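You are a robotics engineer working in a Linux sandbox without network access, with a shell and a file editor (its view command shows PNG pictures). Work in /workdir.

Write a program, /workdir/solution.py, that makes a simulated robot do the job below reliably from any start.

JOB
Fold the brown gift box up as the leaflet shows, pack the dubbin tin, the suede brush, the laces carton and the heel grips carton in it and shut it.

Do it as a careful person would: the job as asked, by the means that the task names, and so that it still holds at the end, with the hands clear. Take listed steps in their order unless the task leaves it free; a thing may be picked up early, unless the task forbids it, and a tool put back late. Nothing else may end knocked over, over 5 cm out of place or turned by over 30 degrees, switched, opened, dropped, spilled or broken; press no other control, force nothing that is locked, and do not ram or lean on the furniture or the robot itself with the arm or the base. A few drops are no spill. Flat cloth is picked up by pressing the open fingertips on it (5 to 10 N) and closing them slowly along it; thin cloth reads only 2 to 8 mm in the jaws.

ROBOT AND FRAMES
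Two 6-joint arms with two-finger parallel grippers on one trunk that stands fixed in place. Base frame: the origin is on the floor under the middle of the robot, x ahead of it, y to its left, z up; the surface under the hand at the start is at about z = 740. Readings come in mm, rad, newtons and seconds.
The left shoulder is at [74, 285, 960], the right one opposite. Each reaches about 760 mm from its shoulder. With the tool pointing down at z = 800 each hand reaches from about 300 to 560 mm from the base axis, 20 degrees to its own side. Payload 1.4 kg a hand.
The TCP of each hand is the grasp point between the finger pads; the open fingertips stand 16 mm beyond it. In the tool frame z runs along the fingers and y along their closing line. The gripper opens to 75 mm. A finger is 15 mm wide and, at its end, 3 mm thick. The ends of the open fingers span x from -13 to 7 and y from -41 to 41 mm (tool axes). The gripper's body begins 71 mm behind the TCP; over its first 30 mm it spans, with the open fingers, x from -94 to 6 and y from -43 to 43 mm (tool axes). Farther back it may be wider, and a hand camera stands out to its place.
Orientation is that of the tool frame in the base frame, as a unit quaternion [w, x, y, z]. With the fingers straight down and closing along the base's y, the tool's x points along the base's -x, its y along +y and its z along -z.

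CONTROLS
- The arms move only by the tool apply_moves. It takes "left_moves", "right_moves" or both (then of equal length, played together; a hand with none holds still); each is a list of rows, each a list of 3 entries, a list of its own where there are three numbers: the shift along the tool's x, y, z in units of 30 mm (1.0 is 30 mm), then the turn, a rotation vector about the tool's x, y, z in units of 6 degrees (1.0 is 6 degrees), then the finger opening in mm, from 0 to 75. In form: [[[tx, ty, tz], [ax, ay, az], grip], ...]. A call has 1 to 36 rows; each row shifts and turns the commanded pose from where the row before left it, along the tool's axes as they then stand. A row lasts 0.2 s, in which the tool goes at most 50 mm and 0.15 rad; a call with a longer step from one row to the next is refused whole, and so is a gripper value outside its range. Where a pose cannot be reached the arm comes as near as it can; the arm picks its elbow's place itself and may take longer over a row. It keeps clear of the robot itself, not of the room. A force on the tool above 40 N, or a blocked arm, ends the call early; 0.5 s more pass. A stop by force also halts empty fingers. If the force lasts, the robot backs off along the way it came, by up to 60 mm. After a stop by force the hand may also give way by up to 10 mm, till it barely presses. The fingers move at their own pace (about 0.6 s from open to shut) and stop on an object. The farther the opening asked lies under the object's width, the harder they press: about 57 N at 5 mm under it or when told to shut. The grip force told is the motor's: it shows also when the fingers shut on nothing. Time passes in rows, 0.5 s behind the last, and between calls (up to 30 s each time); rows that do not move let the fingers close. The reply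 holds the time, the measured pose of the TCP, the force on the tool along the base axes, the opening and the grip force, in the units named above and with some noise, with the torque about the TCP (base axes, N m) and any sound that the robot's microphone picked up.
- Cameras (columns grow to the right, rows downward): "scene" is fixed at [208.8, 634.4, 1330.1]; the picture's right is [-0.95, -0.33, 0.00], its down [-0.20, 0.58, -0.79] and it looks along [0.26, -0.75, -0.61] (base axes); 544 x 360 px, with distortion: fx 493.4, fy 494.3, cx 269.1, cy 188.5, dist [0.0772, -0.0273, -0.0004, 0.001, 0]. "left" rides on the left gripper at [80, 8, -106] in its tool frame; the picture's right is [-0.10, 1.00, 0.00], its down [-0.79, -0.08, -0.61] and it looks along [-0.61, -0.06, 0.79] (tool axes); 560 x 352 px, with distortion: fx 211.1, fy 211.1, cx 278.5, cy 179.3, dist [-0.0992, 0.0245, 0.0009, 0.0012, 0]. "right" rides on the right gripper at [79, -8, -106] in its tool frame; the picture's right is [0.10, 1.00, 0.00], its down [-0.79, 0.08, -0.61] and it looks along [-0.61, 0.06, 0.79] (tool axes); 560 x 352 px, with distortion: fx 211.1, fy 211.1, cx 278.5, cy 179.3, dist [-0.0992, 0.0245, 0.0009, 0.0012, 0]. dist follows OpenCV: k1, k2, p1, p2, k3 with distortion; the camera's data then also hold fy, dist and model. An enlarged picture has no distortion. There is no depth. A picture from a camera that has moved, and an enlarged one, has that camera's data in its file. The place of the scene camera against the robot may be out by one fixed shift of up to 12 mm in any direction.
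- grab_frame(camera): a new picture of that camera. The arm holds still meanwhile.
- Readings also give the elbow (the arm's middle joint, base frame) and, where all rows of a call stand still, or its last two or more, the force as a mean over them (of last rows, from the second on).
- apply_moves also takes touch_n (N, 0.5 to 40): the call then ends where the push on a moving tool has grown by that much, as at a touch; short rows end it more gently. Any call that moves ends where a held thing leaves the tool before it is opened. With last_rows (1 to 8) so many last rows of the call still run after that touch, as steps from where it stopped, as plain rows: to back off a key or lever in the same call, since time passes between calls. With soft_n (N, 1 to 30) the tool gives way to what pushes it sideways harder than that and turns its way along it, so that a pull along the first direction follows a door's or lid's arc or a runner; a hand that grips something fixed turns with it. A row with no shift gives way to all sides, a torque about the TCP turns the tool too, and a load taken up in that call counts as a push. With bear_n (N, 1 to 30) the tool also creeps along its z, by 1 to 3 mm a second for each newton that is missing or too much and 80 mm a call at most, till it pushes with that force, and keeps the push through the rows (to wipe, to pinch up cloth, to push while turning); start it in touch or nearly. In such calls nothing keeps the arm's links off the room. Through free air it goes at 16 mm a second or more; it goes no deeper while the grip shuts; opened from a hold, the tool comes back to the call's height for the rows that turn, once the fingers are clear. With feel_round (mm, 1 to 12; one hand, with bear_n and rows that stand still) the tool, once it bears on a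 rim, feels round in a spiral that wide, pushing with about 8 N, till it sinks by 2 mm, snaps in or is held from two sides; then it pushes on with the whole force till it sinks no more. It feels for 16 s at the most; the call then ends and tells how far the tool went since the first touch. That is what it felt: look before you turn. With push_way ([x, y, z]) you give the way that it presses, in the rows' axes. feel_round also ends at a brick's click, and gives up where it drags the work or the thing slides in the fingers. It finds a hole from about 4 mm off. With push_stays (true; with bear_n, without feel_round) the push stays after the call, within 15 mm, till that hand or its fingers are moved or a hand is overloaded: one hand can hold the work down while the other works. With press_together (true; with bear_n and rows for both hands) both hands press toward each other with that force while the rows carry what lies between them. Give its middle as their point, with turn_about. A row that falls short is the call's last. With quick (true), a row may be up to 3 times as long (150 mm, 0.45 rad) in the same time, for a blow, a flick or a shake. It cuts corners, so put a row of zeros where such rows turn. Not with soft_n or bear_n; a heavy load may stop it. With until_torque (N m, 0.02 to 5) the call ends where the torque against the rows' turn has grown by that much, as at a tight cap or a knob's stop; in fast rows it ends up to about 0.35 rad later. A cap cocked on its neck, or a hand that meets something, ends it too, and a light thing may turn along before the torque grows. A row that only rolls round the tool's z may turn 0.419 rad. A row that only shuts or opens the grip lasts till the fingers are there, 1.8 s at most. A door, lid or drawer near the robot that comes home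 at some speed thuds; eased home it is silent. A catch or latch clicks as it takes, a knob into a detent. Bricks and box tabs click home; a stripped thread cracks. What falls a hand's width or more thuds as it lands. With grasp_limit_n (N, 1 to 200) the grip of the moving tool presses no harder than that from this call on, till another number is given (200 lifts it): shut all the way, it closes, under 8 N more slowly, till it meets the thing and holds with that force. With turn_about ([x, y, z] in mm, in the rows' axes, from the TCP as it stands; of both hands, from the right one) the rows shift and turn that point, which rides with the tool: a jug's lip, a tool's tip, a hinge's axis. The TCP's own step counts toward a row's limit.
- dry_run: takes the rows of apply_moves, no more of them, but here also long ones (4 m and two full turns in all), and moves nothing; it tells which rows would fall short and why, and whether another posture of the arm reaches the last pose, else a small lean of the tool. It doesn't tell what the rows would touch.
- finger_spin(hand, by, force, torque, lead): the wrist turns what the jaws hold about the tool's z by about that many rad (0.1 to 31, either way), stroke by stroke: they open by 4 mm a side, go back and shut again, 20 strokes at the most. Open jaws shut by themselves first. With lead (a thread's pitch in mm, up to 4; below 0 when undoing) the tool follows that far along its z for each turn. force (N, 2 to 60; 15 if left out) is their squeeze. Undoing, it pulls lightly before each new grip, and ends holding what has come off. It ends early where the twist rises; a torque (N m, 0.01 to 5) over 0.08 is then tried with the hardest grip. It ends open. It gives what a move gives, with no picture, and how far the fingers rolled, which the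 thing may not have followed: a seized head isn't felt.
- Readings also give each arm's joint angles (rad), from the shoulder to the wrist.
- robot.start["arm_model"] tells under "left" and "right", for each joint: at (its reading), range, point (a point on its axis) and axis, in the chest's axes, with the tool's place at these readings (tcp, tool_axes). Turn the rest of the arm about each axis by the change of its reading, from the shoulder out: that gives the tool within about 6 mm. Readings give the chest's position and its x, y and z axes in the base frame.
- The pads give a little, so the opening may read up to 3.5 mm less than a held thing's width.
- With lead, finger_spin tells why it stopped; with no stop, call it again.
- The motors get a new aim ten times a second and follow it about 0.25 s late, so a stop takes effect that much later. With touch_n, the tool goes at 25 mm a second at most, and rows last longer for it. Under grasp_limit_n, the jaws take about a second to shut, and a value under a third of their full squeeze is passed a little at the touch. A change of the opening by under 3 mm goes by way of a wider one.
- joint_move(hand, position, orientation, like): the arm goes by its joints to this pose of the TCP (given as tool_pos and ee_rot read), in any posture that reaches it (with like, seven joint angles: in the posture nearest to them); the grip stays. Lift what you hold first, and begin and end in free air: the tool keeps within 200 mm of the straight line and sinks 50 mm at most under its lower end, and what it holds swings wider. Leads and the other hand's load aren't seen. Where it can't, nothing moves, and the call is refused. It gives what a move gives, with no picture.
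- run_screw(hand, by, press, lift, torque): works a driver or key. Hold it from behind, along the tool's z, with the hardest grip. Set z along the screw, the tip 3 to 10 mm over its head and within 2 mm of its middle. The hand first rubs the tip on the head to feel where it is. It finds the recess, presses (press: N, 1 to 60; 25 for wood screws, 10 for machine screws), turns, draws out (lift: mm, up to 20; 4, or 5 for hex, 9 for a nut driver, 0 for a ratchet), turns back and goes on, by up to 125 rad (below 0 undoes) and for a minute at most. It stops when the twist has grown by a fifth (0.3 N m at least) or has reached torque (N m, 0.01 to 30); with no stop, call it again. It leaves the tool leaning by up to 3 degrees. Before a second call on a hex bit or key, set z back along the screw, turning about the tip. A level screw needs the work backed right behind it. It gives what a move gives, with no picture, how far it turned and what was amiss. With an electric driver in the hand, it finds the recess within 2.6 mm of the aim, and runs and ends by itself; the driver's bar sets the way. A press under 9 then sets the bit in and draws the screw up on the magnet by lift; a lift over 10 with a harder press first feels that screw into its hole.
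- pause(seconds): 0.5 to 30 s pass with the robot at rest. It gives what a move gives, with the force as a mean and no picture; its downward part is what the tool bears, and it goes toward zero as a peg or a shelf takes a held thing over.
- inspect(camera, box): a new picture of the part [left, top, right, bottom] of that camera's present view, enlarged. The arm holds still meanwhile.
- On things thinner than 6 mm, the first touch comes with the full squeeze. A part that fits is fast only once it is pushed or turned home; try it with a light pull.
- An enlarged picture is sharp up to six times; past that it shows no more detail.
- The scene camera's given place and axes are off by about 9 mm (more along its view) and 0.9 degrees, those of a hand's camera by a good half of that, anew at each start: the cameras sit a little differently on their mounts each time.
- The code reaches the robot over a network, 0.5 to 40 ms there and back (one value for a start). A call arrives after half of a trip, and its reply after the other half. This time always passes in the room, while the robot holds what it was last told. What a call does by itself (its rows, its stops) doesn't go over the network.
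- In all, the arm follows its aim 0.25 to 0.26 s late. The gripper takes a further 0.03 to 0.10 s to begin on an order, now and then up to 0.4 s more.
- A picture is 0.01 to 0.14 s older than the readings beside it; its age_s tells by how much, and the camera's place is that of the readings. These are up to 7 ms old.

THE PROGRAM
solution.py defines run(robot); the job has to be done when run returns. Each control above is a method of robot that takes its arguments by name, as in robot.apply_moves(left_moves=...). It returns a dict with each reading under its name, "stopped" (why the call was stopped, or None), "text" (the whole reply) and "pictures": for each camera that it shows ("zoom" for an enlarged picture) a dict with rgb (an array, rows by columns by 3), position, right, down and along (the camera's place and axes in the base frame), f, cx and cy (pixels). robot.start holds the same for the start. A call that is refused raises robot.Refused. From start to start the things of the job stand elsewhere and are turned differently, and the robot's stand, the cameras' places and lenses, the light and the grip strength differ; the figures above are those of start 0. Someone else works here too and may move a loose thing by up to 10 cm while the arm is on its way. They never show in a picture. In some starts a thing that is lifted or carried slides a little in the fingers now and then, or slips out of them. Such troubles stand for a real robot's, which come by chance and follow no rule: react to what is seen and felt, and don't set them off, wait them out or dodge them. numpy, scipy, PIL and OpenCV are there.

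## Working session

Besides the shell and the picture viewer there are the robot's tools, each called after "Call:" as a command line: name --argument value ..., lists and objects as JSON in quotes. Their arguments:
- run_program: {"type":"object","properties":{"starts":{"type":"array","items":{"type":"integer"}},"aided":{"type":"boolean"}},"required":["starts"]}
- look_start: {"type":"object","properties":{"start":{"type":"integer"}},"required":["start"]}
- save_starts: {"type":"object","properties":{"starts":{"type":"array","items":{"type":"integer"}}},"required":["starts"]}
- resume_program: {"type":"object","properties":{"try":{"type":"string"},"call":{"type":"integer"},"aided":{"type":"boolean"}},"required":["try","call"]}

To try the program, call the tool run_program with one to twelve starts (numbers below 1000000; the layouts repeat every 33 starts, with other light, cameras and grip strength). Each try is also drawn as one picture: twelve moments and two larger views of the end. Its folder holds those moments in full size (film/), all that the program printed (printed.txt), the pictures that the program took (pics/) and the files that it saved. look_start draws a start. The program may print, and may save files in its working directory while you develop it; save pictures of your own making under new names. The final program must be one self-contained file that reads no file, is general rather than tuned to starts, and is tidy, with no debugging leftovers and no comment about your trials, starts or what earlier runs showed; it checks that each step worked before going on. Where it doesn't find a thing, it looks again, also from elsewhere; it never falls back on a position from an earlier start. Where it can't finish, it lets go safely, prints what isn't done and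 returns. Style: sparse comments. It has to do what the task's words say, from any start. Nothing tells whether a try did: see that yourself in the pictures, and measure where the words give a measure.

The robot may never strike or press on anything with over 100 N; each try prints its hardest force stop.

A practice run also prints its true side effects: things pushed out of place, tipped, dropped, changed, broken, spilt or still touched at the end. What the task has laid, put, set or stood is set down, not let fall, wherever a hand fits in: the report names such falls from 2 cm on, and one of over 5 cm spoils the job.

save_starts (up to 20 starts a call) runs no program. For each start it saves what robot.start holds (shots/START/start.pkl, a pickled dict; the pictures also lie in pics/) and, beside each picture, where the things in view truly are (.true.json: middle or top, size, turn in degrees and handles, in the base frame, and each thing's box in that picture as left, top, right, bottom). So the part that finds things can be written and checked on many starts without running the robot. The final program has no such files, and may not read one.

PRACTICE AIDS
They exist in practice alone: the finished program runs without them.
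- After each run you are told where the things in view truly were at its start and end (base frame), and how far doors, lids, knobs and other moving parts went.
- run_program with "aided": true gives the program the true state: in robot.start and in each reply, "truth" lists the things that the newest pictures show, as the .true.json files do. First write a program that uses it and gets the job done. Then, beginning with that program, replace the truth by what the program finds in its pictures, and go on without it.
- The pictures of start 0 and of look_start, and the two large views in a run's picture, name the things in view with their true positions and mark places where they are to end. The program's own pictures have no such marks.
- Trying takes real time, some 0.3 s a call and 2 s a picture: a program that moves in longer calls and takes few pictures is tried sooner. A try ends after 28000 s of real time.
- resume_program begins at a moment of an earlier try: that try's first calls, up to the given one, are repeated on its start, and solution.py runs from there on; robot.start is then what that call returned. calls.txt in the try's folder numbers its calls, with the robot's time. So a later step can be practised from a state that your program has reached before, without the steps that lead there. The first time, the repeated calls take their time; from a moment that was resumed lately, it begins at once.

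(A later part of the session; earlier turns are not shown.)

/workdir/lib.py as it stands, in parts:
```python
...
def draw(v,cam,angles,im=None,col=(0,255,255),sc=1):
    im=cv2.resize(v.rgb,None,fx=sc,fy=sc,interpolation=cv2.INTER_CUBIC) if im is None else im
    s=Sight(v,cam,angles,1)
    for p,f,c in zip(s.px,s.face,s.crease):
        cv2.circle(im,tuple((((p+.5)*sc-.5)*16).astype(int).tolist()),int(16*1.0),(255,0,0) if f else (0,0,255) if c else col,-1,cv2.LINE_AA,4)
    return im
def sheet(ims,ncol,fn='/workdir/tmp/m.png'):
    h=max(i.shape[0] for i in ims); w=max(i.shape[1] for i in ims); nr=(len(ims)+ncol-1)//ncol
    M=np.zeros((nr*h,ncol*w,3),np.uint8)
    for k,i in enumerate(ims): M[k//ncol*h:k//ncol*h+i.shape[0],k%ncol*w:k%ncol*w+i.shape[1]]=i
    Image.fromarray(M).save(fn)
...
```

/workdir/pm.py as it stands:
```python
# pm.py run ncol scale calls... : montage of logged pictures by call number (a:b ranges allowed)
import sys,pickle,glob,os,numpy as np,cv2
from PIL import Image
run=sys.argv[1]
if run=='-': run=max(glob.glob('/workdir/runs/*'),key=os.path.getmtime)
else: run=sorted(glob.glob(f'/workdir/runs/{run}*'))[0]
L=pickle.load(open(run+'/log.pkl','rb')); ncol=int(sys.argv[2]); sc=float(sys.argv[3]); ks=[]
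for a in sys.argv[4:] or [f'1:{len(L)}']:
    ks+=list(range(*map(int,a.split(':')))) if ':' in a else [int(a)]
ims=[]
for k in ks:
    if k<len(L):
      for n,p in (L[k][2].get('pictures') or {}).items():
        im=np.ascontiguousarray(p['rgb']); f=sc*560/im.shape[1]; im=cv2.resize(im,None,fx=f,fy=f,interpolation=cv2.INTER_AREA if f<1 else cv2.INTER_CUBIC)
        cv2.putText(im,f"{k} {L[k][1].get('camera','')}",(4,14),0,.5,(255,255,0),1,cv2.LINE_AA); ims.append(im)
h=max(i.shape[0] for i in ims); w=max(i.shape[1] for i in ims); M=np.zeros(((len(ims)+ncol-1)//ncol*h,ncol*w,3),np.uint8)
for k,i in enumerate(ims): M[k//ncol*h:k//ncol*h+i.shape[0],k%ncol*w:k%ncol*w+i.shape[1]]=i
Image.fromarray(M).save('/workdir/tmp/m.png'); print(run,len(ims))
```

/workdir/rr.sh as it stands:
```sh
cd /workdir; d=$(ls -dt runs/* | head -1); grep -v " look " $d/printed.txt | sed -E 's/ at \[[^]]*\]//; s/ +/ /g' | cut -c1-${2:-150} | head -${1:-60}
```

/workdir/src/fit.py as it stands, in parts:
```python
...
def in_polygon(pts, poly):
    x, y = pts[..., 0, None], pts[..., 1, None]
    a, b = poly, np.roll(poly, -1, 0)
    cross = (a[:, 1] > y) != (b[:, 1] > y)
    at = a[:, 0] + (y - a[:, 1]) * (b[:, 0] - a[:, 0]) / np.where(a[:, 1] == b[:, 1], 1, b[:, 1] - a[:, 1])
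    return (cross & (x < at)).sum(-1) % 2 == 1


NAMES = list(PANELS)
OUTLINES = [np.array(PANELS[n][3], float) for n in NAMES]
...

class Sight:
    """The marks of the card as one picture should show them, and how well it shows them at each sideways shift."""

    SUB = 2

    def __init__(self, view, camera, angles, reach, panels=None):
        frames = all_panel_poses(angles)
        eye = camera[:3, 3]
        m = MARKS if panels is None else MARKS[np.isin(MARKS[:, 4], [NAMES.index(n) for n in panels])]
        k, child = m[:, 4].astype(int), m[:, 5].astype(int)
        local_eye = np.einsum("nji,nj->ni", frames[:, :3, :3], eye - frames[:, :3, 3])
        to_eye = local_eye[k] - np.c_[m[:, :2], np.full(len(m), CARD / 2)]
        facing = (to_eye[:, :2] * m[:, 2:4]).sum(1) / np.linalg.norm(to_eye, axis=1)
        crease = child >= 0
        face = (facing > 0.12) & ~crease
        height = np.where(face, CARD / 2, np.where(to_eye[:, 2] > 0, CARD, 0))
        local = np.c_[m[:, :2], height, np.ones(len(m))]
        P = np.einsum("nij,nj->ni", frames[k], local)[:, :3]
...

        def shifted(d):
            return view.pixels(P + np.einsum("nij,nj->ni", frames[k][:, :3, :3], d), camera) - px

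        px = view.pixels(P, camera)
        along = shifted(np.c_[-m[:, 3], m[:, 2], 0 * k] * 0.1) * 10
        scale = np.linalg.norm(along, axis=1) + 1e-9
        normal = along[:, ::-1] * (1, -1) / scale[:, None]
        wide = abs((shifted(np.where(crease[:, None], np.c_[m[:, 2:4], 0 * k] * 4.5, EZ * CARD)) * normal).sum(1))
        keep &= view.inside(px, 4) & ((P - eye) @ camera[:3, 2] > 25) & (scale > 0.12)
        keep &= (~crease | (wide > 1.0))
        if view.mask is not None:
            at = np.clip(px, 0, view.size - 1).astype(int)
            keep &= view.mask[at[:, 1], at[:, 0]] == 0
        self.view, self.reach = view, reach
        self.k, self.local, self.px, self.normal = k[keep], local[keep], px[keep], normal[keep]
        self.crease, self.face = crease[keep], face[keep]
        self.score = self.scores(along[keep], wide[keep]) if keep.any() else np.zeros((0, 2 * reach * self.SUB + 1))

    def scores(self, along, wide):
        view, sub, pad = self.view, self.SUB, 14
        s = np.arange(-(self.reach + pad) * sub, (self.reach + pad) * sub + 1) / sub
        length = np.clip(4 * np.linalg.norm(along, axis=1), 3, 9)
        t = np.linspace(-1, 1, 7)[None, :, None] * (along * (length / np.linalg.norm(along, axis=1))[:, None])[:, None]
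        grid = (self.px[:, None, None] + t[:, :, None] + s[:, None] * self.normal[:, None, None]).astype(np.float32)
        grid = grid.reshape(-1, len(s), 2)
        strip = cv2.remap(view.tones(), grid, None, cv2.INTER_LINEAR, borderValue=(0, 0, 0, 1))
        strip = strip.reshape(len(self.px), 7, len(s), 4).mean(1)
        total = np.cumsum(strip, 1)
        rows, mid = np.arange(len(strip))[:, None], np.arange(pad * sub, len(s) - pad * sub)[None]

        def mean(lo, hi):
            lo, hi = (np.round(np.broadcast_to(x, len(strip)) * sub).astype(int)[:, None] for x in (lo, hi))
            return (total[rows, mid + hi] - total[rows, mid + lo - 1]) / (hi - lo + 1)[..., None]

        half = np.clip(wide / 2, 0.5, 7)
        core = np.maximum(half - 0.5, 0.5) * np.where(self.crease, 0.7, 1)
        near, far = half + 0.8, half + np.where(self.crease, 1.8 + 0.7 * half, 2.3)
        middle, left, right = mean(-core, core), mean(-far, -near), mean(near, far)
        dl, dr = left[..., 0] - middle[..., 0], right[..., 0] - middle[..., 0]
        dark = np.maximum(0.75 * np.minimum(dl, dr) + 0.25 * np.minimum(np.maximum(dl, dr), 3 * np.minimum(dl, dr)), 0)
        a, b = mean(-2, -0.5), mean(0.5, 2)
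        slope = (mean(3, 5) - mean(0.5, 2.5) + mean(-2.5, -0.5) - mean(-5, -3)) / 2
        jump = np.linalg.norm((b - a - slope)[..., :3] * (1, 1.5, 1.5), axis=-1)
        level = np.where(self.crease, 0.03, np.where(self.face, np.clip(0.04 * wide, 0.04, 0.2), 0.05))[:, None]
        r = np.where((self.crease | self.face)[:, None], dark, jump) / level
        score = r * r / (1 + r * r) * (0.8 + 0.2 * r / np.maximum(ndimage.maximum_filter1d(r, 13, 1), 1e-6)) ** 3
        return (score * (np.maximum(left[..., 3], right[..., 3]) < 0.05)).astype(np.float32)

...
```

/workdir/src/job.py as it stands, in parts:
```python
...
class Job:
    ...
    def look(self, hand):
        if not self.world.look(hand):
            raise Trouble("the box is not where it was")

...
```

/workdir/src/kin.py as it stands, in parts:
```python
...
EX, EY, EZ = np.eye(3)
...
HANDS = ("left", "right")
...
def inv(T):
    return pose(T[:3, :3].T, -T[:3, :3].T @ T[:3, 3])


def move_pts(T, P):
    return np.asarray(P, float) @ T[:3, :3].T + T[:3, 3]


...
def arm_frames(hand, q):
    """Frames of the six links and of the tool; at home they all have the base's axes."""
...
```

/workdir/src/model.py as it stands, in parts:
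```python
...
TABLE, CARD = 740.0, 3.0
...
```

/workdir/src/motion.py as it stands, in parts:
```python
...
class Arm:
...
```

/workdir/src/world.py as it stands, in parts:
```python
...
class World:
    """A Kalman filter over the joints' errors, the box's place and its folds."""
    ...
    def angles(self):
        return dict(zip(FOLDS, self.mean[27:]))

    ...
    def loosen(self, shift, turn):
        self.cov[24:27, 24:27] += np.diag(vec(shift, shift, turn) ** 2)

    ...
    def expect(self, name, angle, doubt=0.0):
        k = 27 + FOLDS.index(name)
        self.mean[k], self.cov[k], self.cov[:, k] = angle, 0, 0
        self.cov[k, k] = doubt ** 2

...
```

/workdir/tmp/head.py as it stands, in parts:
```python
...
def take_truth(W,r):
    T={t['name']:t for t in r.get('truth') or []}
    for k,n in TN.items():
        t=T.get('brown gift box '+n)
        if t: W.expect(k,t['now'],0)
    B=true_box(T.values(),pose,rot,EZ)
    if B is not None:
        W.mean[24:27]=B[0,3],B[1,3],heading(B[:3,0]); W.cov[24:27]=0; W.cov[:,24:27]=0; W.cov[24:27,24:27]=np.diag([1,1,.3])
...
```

Call:
resume_program --try "060_start4" --call 412 --aided true

```text
start 4: the program ran to its end; ended at 821 s after 54 calls; force stops 0; side effects: gift lid is still touched; picture: runs/066_start4/film.png
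truly, at the start (base frame, mm): brown gift box middle [369.0, -44.0, 741.0], turned -91.0 degrees; dubbin tin middle [432.0, 230.0, 751.0], turned 20.0 degrees; brown gift box inside top [370.0, -44.0, 743.0], turned -91.0 degrees; suede brush middle [327.0, 188.0, 753.0], turned 8.0 degrees; laces carton middle [494.0, -262.0, 749.0], turned 38.0 degrees; heel grips carton middle [277.0, -295.0, 749.0], turned 24.0 degrees; brown gift box right front ear middle [275.0, -165.0, 741.0], turned to -0.0 degrees (shut 90.0, open 0.0); brown gift box right side middle [366.0, -168.0, 741.0], turned to 0.0 degrees (shut 90.0, open 0.0); brown gift box front wall middle [279.0, -43.0, 741.0], turned to -0.0 degrees (shut 90.0, open 0.0); brown gift box wall top middle [255.0, -42.0, 741.0], turned to -0.0 degrees (shut 90.0, open 0.0); brown gift box inner wall middle [230.0, -41.0, 741.0], turned to 0.0 degrees (shut 90.0, open 0.0); brown gift box left front ear middle [280.0, 80.0, 741.0], turned to -0.0 degrees (shut 90.0, open 0.0); brown gift box right back ear middle [455.0, -169.0, 741.0], turned to 0.0 degrees (shut 90.0, open 0.0); brown gift box left side middle [371.0, 79.0, 741.0], turned to 0.0 degrees (shut 90.0, open 0.0); brown gift box back wall middle [458.0, -46.0, 741.0], turned to -0.0 degrees (shut 90.0, open 0.0); brown gift box left back ear middle [460.0, 77.0, 741.0], turned to 0.0 degrees (shut 90.0, open 0.0)
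truly, at the end (base frame, mm): brown gift box middle [459.0, 62.0, 741.0], turned 162.0 degrees; dubbin tin middle [432.0, 230.0, 751.0], turned 20.0 degrees; brown gift box inside top [458.0, 60.0, 743.0], turned 162.0 degrees; suede brush middle [327.0, 188.0, 753.0], turned 8.0 degrees; laces carton middle [446.0, -321.0, 749.0], turned 80.0 degrees; heel grips carton middle [277.0, -295.0, 749.0], turned 24.0 degrees; brown gift box lid middle [433.0, -16.0, 840.0], turned to 39.4 degrees (shut 90.0, open 0.0); brown gift box wall top middle [479.0, 123.0, 784.0], turned to 93.9 degrees (shut 90.0, open 0.0); brown gift box inner wall middle [478.0, 120.0, 763.0], turned to 85.1 degrees (shut 90.0, open 0.0); brown gift box back wall middle [434.0, -13.0, 760.0], turned to 58.0 degrees (shut 90.0, open 0.0); brown gift box front wall middle [480.0, 127.0, 763.0], turned to 89.3 degrees (shut 90.0, open 0.0); brown gift box left back ear middle [512.0, -24.0, 763.0], turned to 87.9 degrees (shut 90.0, open 0.0); brown gift box right back ear middle [365.0, 24.0, 763.0], turned to 87.5 degrees (shut 90.0, open 0.0); brown gift box left lid wing middle [530.0, -31.0, 841.0], turned to 93.0 degrees (shut 90.0, open 0.0); brown gift box lid flap middle [440.0, 5.0, 912.0], turned to 47.2 degrees (shut 90.0, open 0.0); brown gift box right side middle [362.0, 94.0, 763.0], turned to 90.3 degrees (shut 90.0, open 0.0)
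truly, parts that move: brown gift box right front ear turns from 90 (shut) to 0 (open) degrees: -0 at the start, -0 to -0 on the way, -0 at the end; brown gift box right side turns from 90 (shut) to 0 (open) degrees: 0 at the start, 0 to 90.3 on the way, 90.3 at the end; brown gift box front wall turns from 90 (shut) to 0 (open) degrees: -0 at the start, -0 to 89.3 on the way, 89.3 at the end; brown gift box wall top turns from 90 (shut) to 0 (open) degrees: -0 at the start, -0 to 94 on the way, 93.9 at the end; brown gift box inner wall turns from 90 (shut) to 0 (open) degrees: 0 at the start, 0 to 85.1 on the way, 85.1 at the end; brown gift box left front ear turns from 90 (shut) to 0 (open) degrees: -0 at the start, -0 to -0 on the way, -0 at the end; brown gift box right back ear turns from 90 (shut) to 0 (open) degrees: 0 at the start, 0 to 92 on the way, 87.5 at the end; brown gift box left side turns from 90 (shut) to 0 (open) degrees: 0 at the start, 0 to 89.6 on the way, 89.6 at the end
.9 -0.1] F [ 6.3 -4.6  2. ] w 71.8 0.0 box[440, -3, 748]y252t6 fw=89 iw=85 wt=94 lid=4 bw=86 Rbe=89 Lbe=89 Rs=90 Rw=84 flap=54
434 sweep at [36.2  2.7 81.5] err [ 5.7  2.7 -6.4] F [ 8.  -4.3  5.1] w 71.8 0.1 box[440, -3, 741]y252t0 fw=89 iw=85 wt=94 bw=91 lid=31 Rbe=90 Lbe=90 Rs=90 Rw=84 Lw=93 flap=54
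436 sweep at [25.7  2.2 72.1] err [ 4.7  2.2 -5.5] F [ 6.8 -4.1  5.4] w 72.0 0.2 box[440, -3, 741]y252t0 fw=89 iw=85 wt=94 bw=91 lid=49 Rbe=90 Lbe=90 flap=54 Rs=90 Rw=86 Lw=93
438 claw at [29.9  2.7 67.3] err [ 6.7  2.7 -7.1] F [ 5.7 -3.7  6.8] w 63.2 1.2 box[441, -3, 741]y252t0 fw=89 iw=85 wt=94 bw=91 lid=50 Rbe=90 Lbe=90 flap=54 Rw=87 Rs=90 Lw=93
CKPT shut call 439
442 look left False q=0.30 n=36 box[441, -4, 741]y253t0 bw=91 lid=52 flap=54 Rw=87 Rs=90 wt=94 Ls=90 iw=85 fw=89
447 above at [-45.8  -2.2 125.3] err [-1.5 -2.2 -7.1] F [ 1.  -0.9 -5. ] w 0.0 38.0 box[441, -4, 741]y253t0 flap=54 bw=91 lid=53 wt=94 Rw=87 iw=85 fw=89 Rs=90 Ls=90
449 near at [-58.    3.8 106.9] err [ 2.1  3.8 -0.2] F [ 0.6 -0.   3.9] w 0.0 37.8 box[441, -3, 741]y253t0 flap=54 bw=91 lid=56 wt=94 fw=89 iw=85 Rw=87 Rs=90 Ls=90
451 landed at [-59.5   1.5  84.2] err [ 2.8  1.5 -5. ] F [-1.   0.6  3.6] w 0.0 38.3 box[440, -4, 741]y253t0 flap=59 bw=91 lid=66 wt=94 fw=89 iw=85 Rw=87 Rs=90 Ls=90
453 bend at [-47.4  -1.1  67.1] err [ 6.2 -1.1 -8. ] F [-5.5 -2.1  5.2] w 0.0 37.9 box[439, -7, 741]y254t0 flap=97 wt=94 bw=89 lid=71 fw=89 iw=85 Rw=87 Rs=90 Ls=90
455 bend at [-24.7  -9.3  62.1] err [24.9 -9.3 -8.7] F [-4.9  1.3  3.5] w 0.0 37.8 box[443, 18, 741]y256t0 lid=52 flap=108 wt=94 bw=78 iw=85 fw=89 Rbe=89 Lbe=89 Lw=93 Rw=84
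456 backing at [48.7 -5.6 52. ] err [-20.   -5.6  16.6] F [ 2.8  3.5 -3.5] w 62.8 0.0 box[443, 18, 741]y256t0 lid=52 flap=108 wt=94 bw=78 iw=85 fw=89 Rbe=89 Lbe=89 Lw=93 Rw=84
458 lower at [-18.3  -8.9  48.3] err [35.4 -8.9  5.3] F [-2.3  1.9  3.3] w 0.0 37.7 box[445, 25, 741]y254t0 lid=52 wt=94 bw=75 flap=104 iw=85 fw=89 Rbe=88 Lbe=88 Rw=84 Rs=90
460 off at [-85.2  -4.2  74.5] err [ 2.2 -4.2 -5.2] F [ 1.9 -1.7 -3.5] w 0.0 37.6 box[449, 31, 741]y253t0 lid=61 wt=94 bw=71 flap=60 iw=85 fw=89 Lbe=93 Rbe=92 Lw=92 Rw=85
461 press at [ 2.2 -5.4 83.2] err [-13.4  -5.4  35.3] F [ 4.6 -3.5 22.4] w 71.4 6.3 box[449, 31, 741]y253t0 lid=61 wt=94 bw=71 flap=60 iw=85 fw=89 Lbe=94 Rbe=92 Lw=92 Rw=85
464 done at [12.3 -3.  83.8] err [ 4.7  0.2 -4.1] F [ 1.   0.2 -4. ] w 70.3 0.1 box[459, 62, 741]y252t0 lid=40 wt=94 iw=85 bw=59 fw=89 Lbe=88 Lw=93 Rbe=88 flap=47 Rw=84
CKPT tuck call 466
```

```bash
cd /workdir && sh rr.sh 9 170; ./py pm.py - 4 0.6 432 434 438 442 449 451 453 455 456 458 460 465
```

```text
resumed back 412
Shut 10.0 -1 0
Tuck 9.0 -1 10
422 rim err [ -3.6 -22. -46.5] F [-3.8 2.4 11.8] w 0.0 37.7 box[434, -7, 741]y248t0 fw=89 iw=85 wt=94 flap=54 Rs=90 Rw=84 lid=1 Ls=90 Rbe=86 bw=47
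430 sweep err [-1.4 2.3 4.1] F [ 4.3 -5.3 1.6] w 72.0 0.3 box[437, -3, 742]y249t0 fw=89 iw=85 wt=94 lid=3 flap=54 bw=71 Lw=93 Rs=90 Rw=84 Lbe=88 Rbe=88
432 sweep err [-1.6 2.9 -0.1] F [ 6.3 -4.6 2. ] w 71.8 0.0 box[440, -3, 748]y252t6 fw=89 iw=85 wt=94 lid=4 bw=86 Rbe=89 Lbe=89 Rs=90 Rw=84 flap=54
434 sweep err [ 5.7 2.7 -6.4] F [ 8. -4.3 5.1] w 71.8 0.1 box[440, -3, 741]y252t0 fw=89 iw=85 wt=94 bw=91 lid=31 Rbe=90 Lbe=90 Rs=90 Rw=84 Lw=93 flap=54
436 sweep err [ 4.7 2.2 -5.5] F [ 6.8 -4.1 5.4] w 72.0 0.2 box[440, -3, 741]y252t0 fw=89 iw=85 wt=94 bw=91 lid=49 Rbe=90 Lbe=90 flap=54 Rs=90 Rw=86 Lw=93
438 claw err [ 6.7 2.7 -7.1] F [ 5.7 -3.7 6.8] w 63.2 1.2 box[441, -3, 741]y252t0 fw=89 iw=85 wt=94 bw=91 lid=50 Rbe=90 Lbe=90 flap=54 Rw=87 Rs=90 Lw=93
/workdir/runs/066_start4 12
```

View /workdir/tmp/m.png

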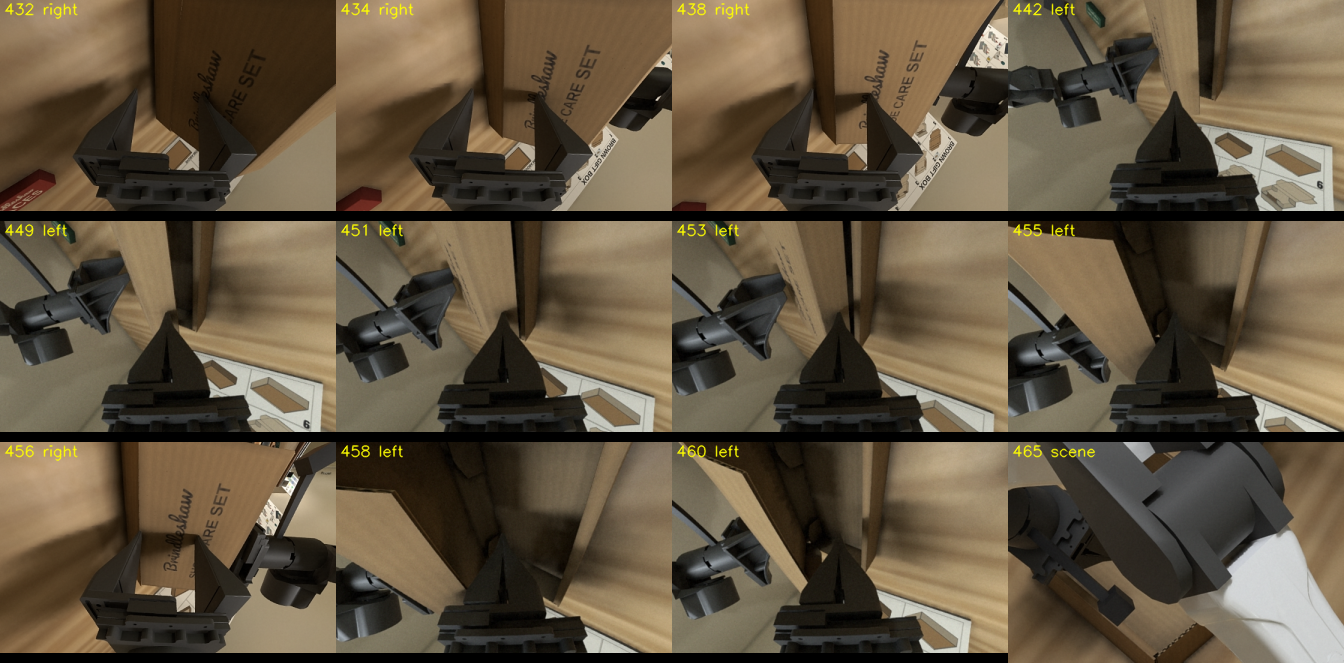

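```bash
cd /workdir && grep " look " runs/066_start4/printed.txt | cut -c1-90; cat lib.py; ls tmp/*.py | tr '\n' ' '; sed -n 1,60p tmp/ov.py 2>/dev/null
```

```text
414 look left False q=0.31 n=95 box[434, -7, 741]y248t0 flap=54 wt=94 fw=89 iw=85 Rw=84 li
416 look left False q=0.31 n=87 box[434, -7, 741]y248t0 wt=94 fw=89 iw=85 flap=54 Rw=84 li
424 look right True q=0.38 n=39 box[434, -7, 741]y248t0 fw=89 iw=85 wt=94 flap=54 Rs=90 li
442 look left False q=0.30 n=36 box[441, -4, 741]y253t0 bw=91 lid=52 flap=54 Rw=87 Rs=90 w
import sys,pickle,time,glob,os,json; sys.path.insert(0,'/workdir')
for _f in open('/workdir/order.txt').read().split(): exec(compile(open(f'/workdir/src/{_f}.py').read(),_f,'exec'))
from dev import *
from PIL import Image
def rdpose(r,h):
    w,x,y,z=r[h+'_ee_rot']; return pose(Rotation.from_quat([x,y,z,w]).as_matrix(),r[h+'_tool_pos'])
def draw(v,cam,angles,im=None,col=(0,255,255),sc=1):
    im=cv2.resize(v.rgb,None,fx=sc,fy=sc,interpolation=cv2.INTER_CUBIC) if im is None else im
    s=Sight(v,cam,angles,1)
    for p,f,c in zip(s.px,s.face,s.crease):
        cv2.circle(im,tuple((((p+.5)*sc-.5)*16).astype(int).tolist()),int(16*1.0),(255,0,0) if f else (0,0,255) if c else col,-1,cv2.LINE_AA,4)
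    return im
def sheet(ims,ncol,fn='/workdir/tmp/m.png'):
    h=max(i.shape[0] for i in ims); w=max(i.shape[1] for i in ims); nr=(len(ims)+ncol-1)//ncol
    M=np.zeros((nr*h,ncol*w,3),np.uint8)
    for k,i in enumerate(ims): M[k//ncol*h:k//ncol*h+i.shape[0],k%ncol*w:k%ncol*w+i.shape[1]]=i
    Image.fromarray(M).save(fn)
def hand_views(L):
    last=None
    for i,(n,kw,r,C) in enumerate(L):
        if 'left_tool_pos' in r: last=r
        if n in('grab_frame','inspect') and kw['camera']!='scene':
            h=kw['camera']; v=View(list(r['pictures'].values())[0]); T=rdpose(last,h)
            v.mask=finger_mask(v,T,last[h+'_gripper_width'])
            yield i,h,v,T,last,r,C
def shot_truth(s):
    T={}
    for c in('scene','left','right'):
        d=json.load(open(f'/workdir/shots/{s}/pics/000_{c}.true.json'))
        for t in d['things']: T[t['name']]=t
    return T
tmp/a.py tmp/b.py tmp/e.py tmp/f1.py tmp/g.py tmp/geo.py tmp/head.py tmp/id.py tmp/id2.py tmp/job_old.py tmp/k2.py tmp/kin0.py tmp/kt.py tmp/lay.py tmp/lay2.py tmp/lead.py tmp/map.py tmp/map2.py tmp/moves_push.py tmp/ov.py tmp/plan_old.py tmp/q.py tmp/r.py tmp/rect.py tmp/t.py tmp/t1.py tmp/t2.py tmp/top.py tmp/v1.py tmp/v2.py tmp/v3.py import sys,pickle; sys.path.insert(0,'.')
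exec(open('src/kin.py').read()+open('src/model.py').read())
from dev import *
from PIL import Image
L=pickle.load(open(sys.argv[1]+'/log.pkl','rb'))
B=true_box(L[0][2]['truth'],pose,rot,EZ)
ims=[]
for n,kw,r,C in L:
    if n in('grab_frame','inspect') and kw['camera']!='scene':
        v=View(list(r['pictures'].values())[0]); im=v.rgb.copy()
        for nm,(_,_,_,o) in PANELS.items():
            o=np.array(o+o[:1]); P=np.concatenate([np.linspace(a,b,8) for a,b in zip(o[:-1],o[1:])])
            px=v.pixels(move_pts(B,np.c_[P,np.full(len(P),CARD)]))
            cv2.polylines(im,[np.clip(px*16,-1e5,1e5).astype(np.int32)],False,(0,255,255),1,cv2.LINE_AA,4)
        ims.append(im[:350,:556])
ims=ims[0:6]+ims[16:22]
Image.fromarray(np.vstack([np.hstack(ims[i*3:i*3+3]) for i in range(4)])).save('tmp/m.png')
```

```bash
cd /workdir && cat > tmp/bench.py <<'E'
from lib import *
exec(open('/workdir/tmp/head.py').read().split('_pic=World')[0].split('from dev import *')[1])
def cases(run,calls=None):
    d=sorted(glob.glob(f'/workdir/runs/{run}*'))[0]
    L=pickle.load(open(d+'/log.pkl','rb')); M=pickle.load(open(d+'/meta.pkl','rb')); last=None
    for i,(n,kw,r,C) in enumerate(L):
        if 'left_tool_pos' in r: last=r
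        if i in M and (calls is None or i in calls): yield i,kw['camera'],last,r,M[i]
class FakeRig: pass
def world_for(h,last,r,m):
    rig=FakeRig(); rig.arm={k:Arm(k,last) for k in HANDS}; rig.arm[h].mount=m['mount']; rig.arm[h].travel=m['travel'].copy()
    W=World.__new__(World); W.rig=rig; W.mean=m['mean'].copy(); W.cov=m['cov'].copy()
    rig.robot=FakeRig(); rig.robot.grab_frame=lambda camera:r
    return W
E
./py - <<'E'
exec(open('/workdir/tmp/bench.py').read())
ims=[]
for i,h,last,r,m in cases('066'):
    print(i,h,r['truth'][0])
    W=world_for(h,last,r,m); take_truth(W,r)
    a=W.rig.arm[h]; k=12*HANDS.index(h)
    cam0=inv(W.box)@arm_frames(h,a.q+np.radians(W.mean[k:k+6]+W.mean[k+6:k+12]))[-1]@a.mount
    t=time.time(); ok=W.look(h); print(ok,W.fit.quality,W.fit.count,W.fit.x,time.time()-t,(W.seen[0][0]@inv(a.mount))[:3,3]-(cam0@inv(a.mount))[:3,3])
    ims+=[draw(W.view,cam0,W.angles,sc=1.3),draw(W.view,W.seen[0][0],W.seen[1],sc=1.3)]
sheet(ims[2:4]+ims[6:],2)
E
```

```text
414 left {'name': 'brown gift box', 'centre': [434.0, -7.0, 741.0], 'size': [203.0, 135.0, 3.0], 'yaw': 158.0, 'tilt': 0, 'foot_top_z': [740.0, 743.0]}
False 0.3051380515098572 95 [ 0.2  0.1 -0.  -0.3  0.2 -0.2 -0.   0.1  0.1] 0.07484912872314453 [-0.9  0.5  0.5]
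416 left {'name': 'brown gift box', 'centre': [434.0, -7.0, 741.0], 'size': [203.0, 135.0, 3.0], 'yaw': 158.0, 'tilt': 0, 'foot_top_z': [740.0, 743.0]}
False 0.309270977973938 87 [-0.  -0.  -0.1 -0.4  0.3 -0.1 -0.1  0.  -0. ] 0.051146507263183594 [-0.9  1.6 -0.3]
424 right {'name': 'brown gift box', 'centre': [434.0, -7.0, 741.0], 'size': [203.0, 135.0, 3.0], 'yaw': 158.0, 'tilt': 0, 'foot_top_z': [740.0, 743.0]}
True 0.38313397765159607 39 [ 0.1 -0.4 -0.3 -0.  -0.9 -0.1  0.1 -0.1  0.2] 0.040229082107543945 [-0.9  0.   1.8]
442 left {'name': 'brown gift box', 'centre': [441.0, -4.0, 741.0], 'size': [203.0, 135.0, 3.0], 'yaw': 163.0, 'tilt': 0, 'foot_top_z': [740.0, 743.0]}
False 0.29813989996910095 36 [-0.3  0.1  0.  -0.1  0.2  0.2 -0.1 -0.  -0.1] 0.038240671157836914 [-1.   0.5 -0.3]
```

View /workdir/tmp/m.png

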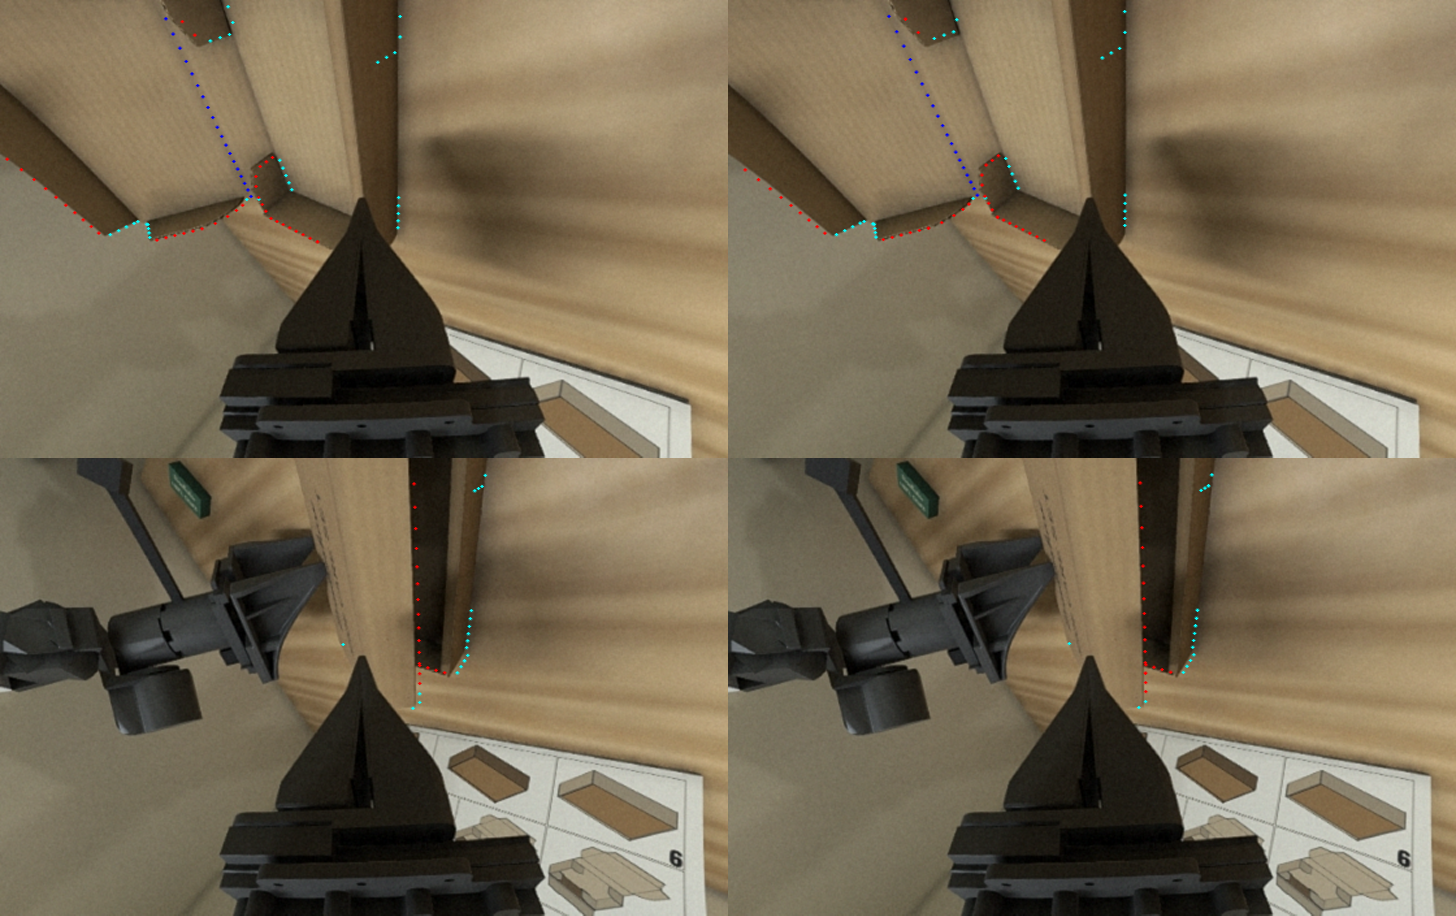

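```bash
cd /workdir && cp src/fit.py tmp/fit_old.py && python3 - <<'E'
s=open('src/fit.py').read()
a=s.index("        k, child = m[:, 4]"); b=s.index("        def shifted(d):")
s=s[:a]+'''        k, child, out = m[:, 4].astype(int), m[:, 5].astype(int), np.c_[m[:, 2:4], 0 * m[:, 0]]
        local_eye = np.einsum("nji,nj->ni", frames[:, :3, :3], eye - frames[:, :3, 3])
        local = np.c_[m[:, :2], np.full(len(m), CARD / 2)]
        to_eye = local_eye[k] - local
        to_eye /= np.linalg.norm(to_eye, axis=1)[:, None]
        facing, above = (to_eye * out).sum(1), to_eye[:, 2]
        bent = np.radians([angles.get(n, 0.0) for n in NAMES])[child] * (child >= 0)
        corner = abs(bent) > 0.45
        crease, face = (child >= 0) & ~corner, (child < 0) & (facing > 0.12)
        beyond = above * np.cos(bent) - facing * np.sin(bent)
        inward = np.c_[-np.sin(bent / 2), np.cos(bent / 2)] * np.sign(bent)[:, None]
        grazing = np.c_[above, -facing] / (np.hypot(above, facing) + 1e-9)[:, None]
        grazing *= -np.sign((grazing * inward).sum(1))[:, None]
        hollow = (above * bent > 0) & (beyond * bent > 0)
        off = np.where(hollow[:, None], inward / np.maximum(np.cos(bent / 2), 0.4)[:, None],
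                       np.where((above * beyond > 0)[:, None], -inward, grazing))
        off = np.where(corner[:, None], off, np.c_[0 * above, np.sign(above) * ~face])
        local = np.c_[local + CARD / 2 * (off[:, :1] * out + off[:, 1:] * EZ), np.ones(len(m))]
        P = np.einsum("nij,nj->ni", frames[k], local)[:, :3]
        keep = ~crease | (above > 0.15)
        for j, F in enumerate(frames):
            q, e = (P - F[:3, 3]) @ F[:3, :3], local_eye[j]
            with np.errstate(divide="ignore", invalid="ignore"):
                t = (CARD / 2 - q[:, 2]) / (e[2] - q[:, 2])
            hit = (t > 0) & (t < 1) & (k != j) & (child != j) & (abs(q[:, 2] - CARD / 2) > 1.7)
            if hit.any():
                keep[hit] &= ~in_polygon((q[hit] + t[hit, None] * (e - q[hit]))[:, :2], OUTLINES[j])

'''+s[b:]
s=s.replace("np.c_[m[:, 2:4], 0 * k] * 4.5","out * 4.5")
s=s.replace("""        self.crease, self.face = crease[keep], face[keep]""","""        self.crease, self.face, self.corner = crease[keep], face[keep], corner[keep]""")
a=s.index("        a, b = mean(-2, -0.5), mean(0.5, 2)"); b=s.index("        score = r * r")
s=s[:a]+'''
        def jump(at):
            slope = (mean(at + 3, at + 5) - mean(at + 0.5, at + 2.5) + mean(at - 2.5, at - 0.5) - mean(at - 5, at - 3)) / 2
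            return np.linalg.norm((mean(at + 0.5, at + 2) - mean(at - 2, at - 0.5) - slope)[..., :3] * (1, 1.5, 1.5), axis=-1)

        r = dark / np.where(self.crease, 0.03, np.clip(0.04 * wide, 0.04, 0.2))[:, None]
        borders = (jump(-half) + jump(half)) / BORD
        r = np.where(self.face[:, None], np.maximum(r, borders), np.where(self.crease[:, None], r, jump(0) / 0.05))
'''+s[b:]
s=s.replace("class Sight:","BORD = 0.2\n\n\nclass Sight:")
open('src/fit.py','w').write(s)
E
cat > tmp/b1.py <<'E'
exec(open('/workdir/tmp/bench.py').read())
if len(sys.argv)>1 and sys.argv[1]=='old': exec(open('/workdir/tmp/fit_old.py').read())
for a in sys.argv[2:]: exec(a)
out=[]
for run in '037 042 043 047 049 052 055 056 059 060 062 066'.split():
    row=[]
    for i,h,last,r,m in cases(run):
        if m['mount'] is None: continue
        W=world_for(h,last,r,m); take_truth(W,r)
        if W.angles['front']>80:
            for s in(1,-1): W.expect(('front ear',s),90)
        p0=W.place; W.mean[24:27]+=np.random.default_rng(i).normal(size=3)*(5,5,2); W.loosen(6,2.5)
        ok=W.look(h,least=0); e=W.place-p0
        out.append((W.fit.quality,W.fit.count,np.hypot(*e[:2]),abs(e[2]))); row.append(f"{W.fit.quality:.2f}/{W.fit.count}/{out[-1][2]:.1f}")
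    print(run,*row[:14])
o=np.array(out); np.set_printoptions(precision=2); print(np.percentile(o,[5,25,50,75,95],axis=0).T)
E
./py tmp/b1.py old; ./py tmp/b1.py new
```

```text
037 0.52/207/1.3 0.50/178/0.2 0.50/248/3.1 0.46/195/1.1 0.48/235/1.1 0.45/214/3.5 0.44/173/1.8 0.49/244/2.4 0.42/197/1.9 0.44/239/2.9 0.43/236/3.8 0.39/226/4.1 0.45/226/4.8 0.42/207/2.9
042 0.40/157/3.0 0.41/128/1.9 0.41/235/1.5 0.41/172/2.9 0.38/143/2.0 0.45/226/2.7 0.46/173/2.3 0.48/163/1.8 0.44/310/2.9 0.49/175/2.7 0.48/161/3.9 0.42/307/2.8
043 0.44/203/1.2 0.44/203/6.3
047 0.40/184/1.5 0.38/153/2.4 0.43/238/5.4 0.36/240/4.5 0.36/246/3.4
049 0.47/221/6.4 0.39/191/4.4 0.43/181/4.1
052 0.41/225/3.2
055 0.44/205/3.0 0.47/233/2.6 0.48/182/0.7 0.46/147/1.9 0.51/197/0.9 0.41/173/1.3 0.43/164/1.2 0.45/171/2.5 0.46/162/3.4 0.45/88/1.2 0.38/78/4.1 0.40/97/7.9 0.44/210/2.6 0.46/172/2.0
056 0.48/183/1.0 0.45/147/1.8 0.48/186/1.8 0.48/162/1.0 0.45/164/1.4 0.45/162/0.7 0.45/172/2.4 0.48/176/1.6 0.44/164/3.0 0.45/198/1.4
059 0.47/169/1.8 0.43/144/3.4 0.44/166/3.0 0.44/168/2.7 0.44/205/2.3 0.46/162/0.8 0.49/192/3.0 0.44/193/1.2 0.47/196/3.9
060 0.44/291/1.6 0.44/267/1.5
062 0.49/184/4.3 0.41/106/4.2 0.47/53/5.1 0.42/78/7.9
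066 0.51/188/4.2 0.51/173/5.9 0.44/87/3.7 0.47/117/3.0
[[  0.39   0.43   0.45   0.47   0.51]
 [ 91.6  162.   178.   207.   247.2 ]
 [  0.94   1.64   2.68   3.49   5.69]
 [  0.01   0.15   0.28   0.6    1.16]]
037 0.52/207/1.3 0.50/178/0.2 0.50/248/3.1 0.46/195/1.1 0.48/235/1.1 0.45/214/3.5 0.44/173/1.8 0.49/244/2.4 0.42/197/1.9 0.44/239/2.9 0.43/236/3.8 0.39/226/4.1 0.45/226/4.8 0.42/207/2.9
042 0.40/157/3.0 0.41/128/1.9 0.41/235/1.5 0.41/172/2.9 0.38/143/2.0 0.45/226/2.7 0.46/173/2.3 0.48/163/1.8 0.44/310/2.9 0.49/175/2.7 0.48/161/3.9 0.42/307/2.8
043 0.44/203/1.2 0.44/203/6.3
047 0.40/184/1.5 0.38/153/2.4 0.43/238/5.4 0.36/240/4.5 0.36/246/3.4
049 0.47/221/6.4 0.39/191/4.4 0.43/181/4.1
052 0.41/225/3.2
055 0.44/205/3.0 0.47/233/2.6 0.48/182/0.7 0.46/147/1.9 0.51/197/0.9 0.41/173/1.3 0.43/164/1.2 0.45/171/2.5 0.46/162/3.4 0.45/88/1.2 0.38/78/4.1 0.40/97/7.9 0.44/210/2.6 0.46/172/2.0
056 0.48/183/1.0 0.45/147/1.8 0.48/186/1.8 0.48/162/1.0 0.45/164/1.4 0.45/162/0.7 0.45/172/2.4 0.48/176/1.6 0.44/164/3.0 0.45/198/1.4
059 0.47/169/1.8 0.43/144/3.4 0.44/166/3.0 0.44/168/2.7 0.44/205/2.3 0.46/162/0.8 0.49/192/3.0 0.44/193/1.2 0.47/196/3.9
060 0.44/291/1.6 0.44/267/1.5
062 0.49/184/4.3 0.41/106/4.2 0.47/53/5.1 0.42/78/7.9
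066 0.51/188/4.2 0.51/173/5.9 0.44/87/3.7 0.47/117/3.0
[[  0.39   0.43   0.45   0.47   0.51]
 [ 91.6  162.   178.   207.   247.2 ]
 [  0.94   1.64   2.68   3.49   5.69]
 [  0.01   0.15   0.28   0.6    1.16]]
```

```bash
cd /workdir && cat > tmp/b2.py <<'E'
exec(open('/workdir/tmp/bench.py').read())
import lib
ims=[];out=[]
for run in '037 042 043 047 049 052 055 056 059 060 062 066'.split():
    for i,h,last,r,m in cases(run):
        if m['mount'] is None: continue
        tips=[]
        for t in range(5):
            W=world_for(h,last,r,m); take_truth(W,r)
            if W.angles['front']>80:
                for s in(1,-1): W.expect(('front ear',s),90)
            if t: W.mean[24:27]+=np.random.default_rng(i+t).normal(size=3)*(6,6,2.5); W.loosen(6,2.5)
            W.look(h,least=0); tips.append(move_pts(W.seen[0][0]@inv(m['mount']),(0,0,16)))
            if not t: im=draw(W.view,W.seen[0][0],W.seen[1]); q=W.fit.quality
        e=np.linalg.norm(np.array(tips[1:])-tips[0],axis=1); out.append(e)
        if e.max()>3.5 or q<0.38:
            print(run,i,h,f'{q:.2f}',W.fit.count,(np.array(tips[1:])-tips[0])[e.argmax()]); cv2.putText(im,f'{run} {i}',(4,14),0,.5,(255,255,0)); ims.append(im)
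print(np.percentile(out,[50,90,97,100])); sheet(ims[:9],3)
E
./py tmp/b2.py
```

```text
042 98 right 0.37 144 [-0.6 -0.7  0.6]
047 172 left 0.37 153 [-0.  -3.1 -0.3]
047 185 left 0.41 235 [-0.3 -4.1 -0. ]
047 189 left 0.33 240 [-0.7 -4.2  0.2]
047 212 left 0.36 248 [-0.1 -1.4 -0.4]
049 189 left 0.39 191 [-0.8 -4.2  0.3]
055 312 left 0.34 90 [ 9.2 23.  -3. ]
055 324 left 0.38 96 [ 2.   0.3 -0.3]
062 422 right 0.41 113 [ 0.2 -4.3  0. ]
062 439 right 0.46 97 [  1.3 -12.4  -0.2]
062 453 left 0.42 75 [-0.2 -7.3  0. ]
066 424 right 0.41 88 [-4.6 -1.4 -0.1]
066 442 left 0.47 117 [-0.5 -4.6  0.8]
[ 0.6  2.6  4.1 24.9]
```

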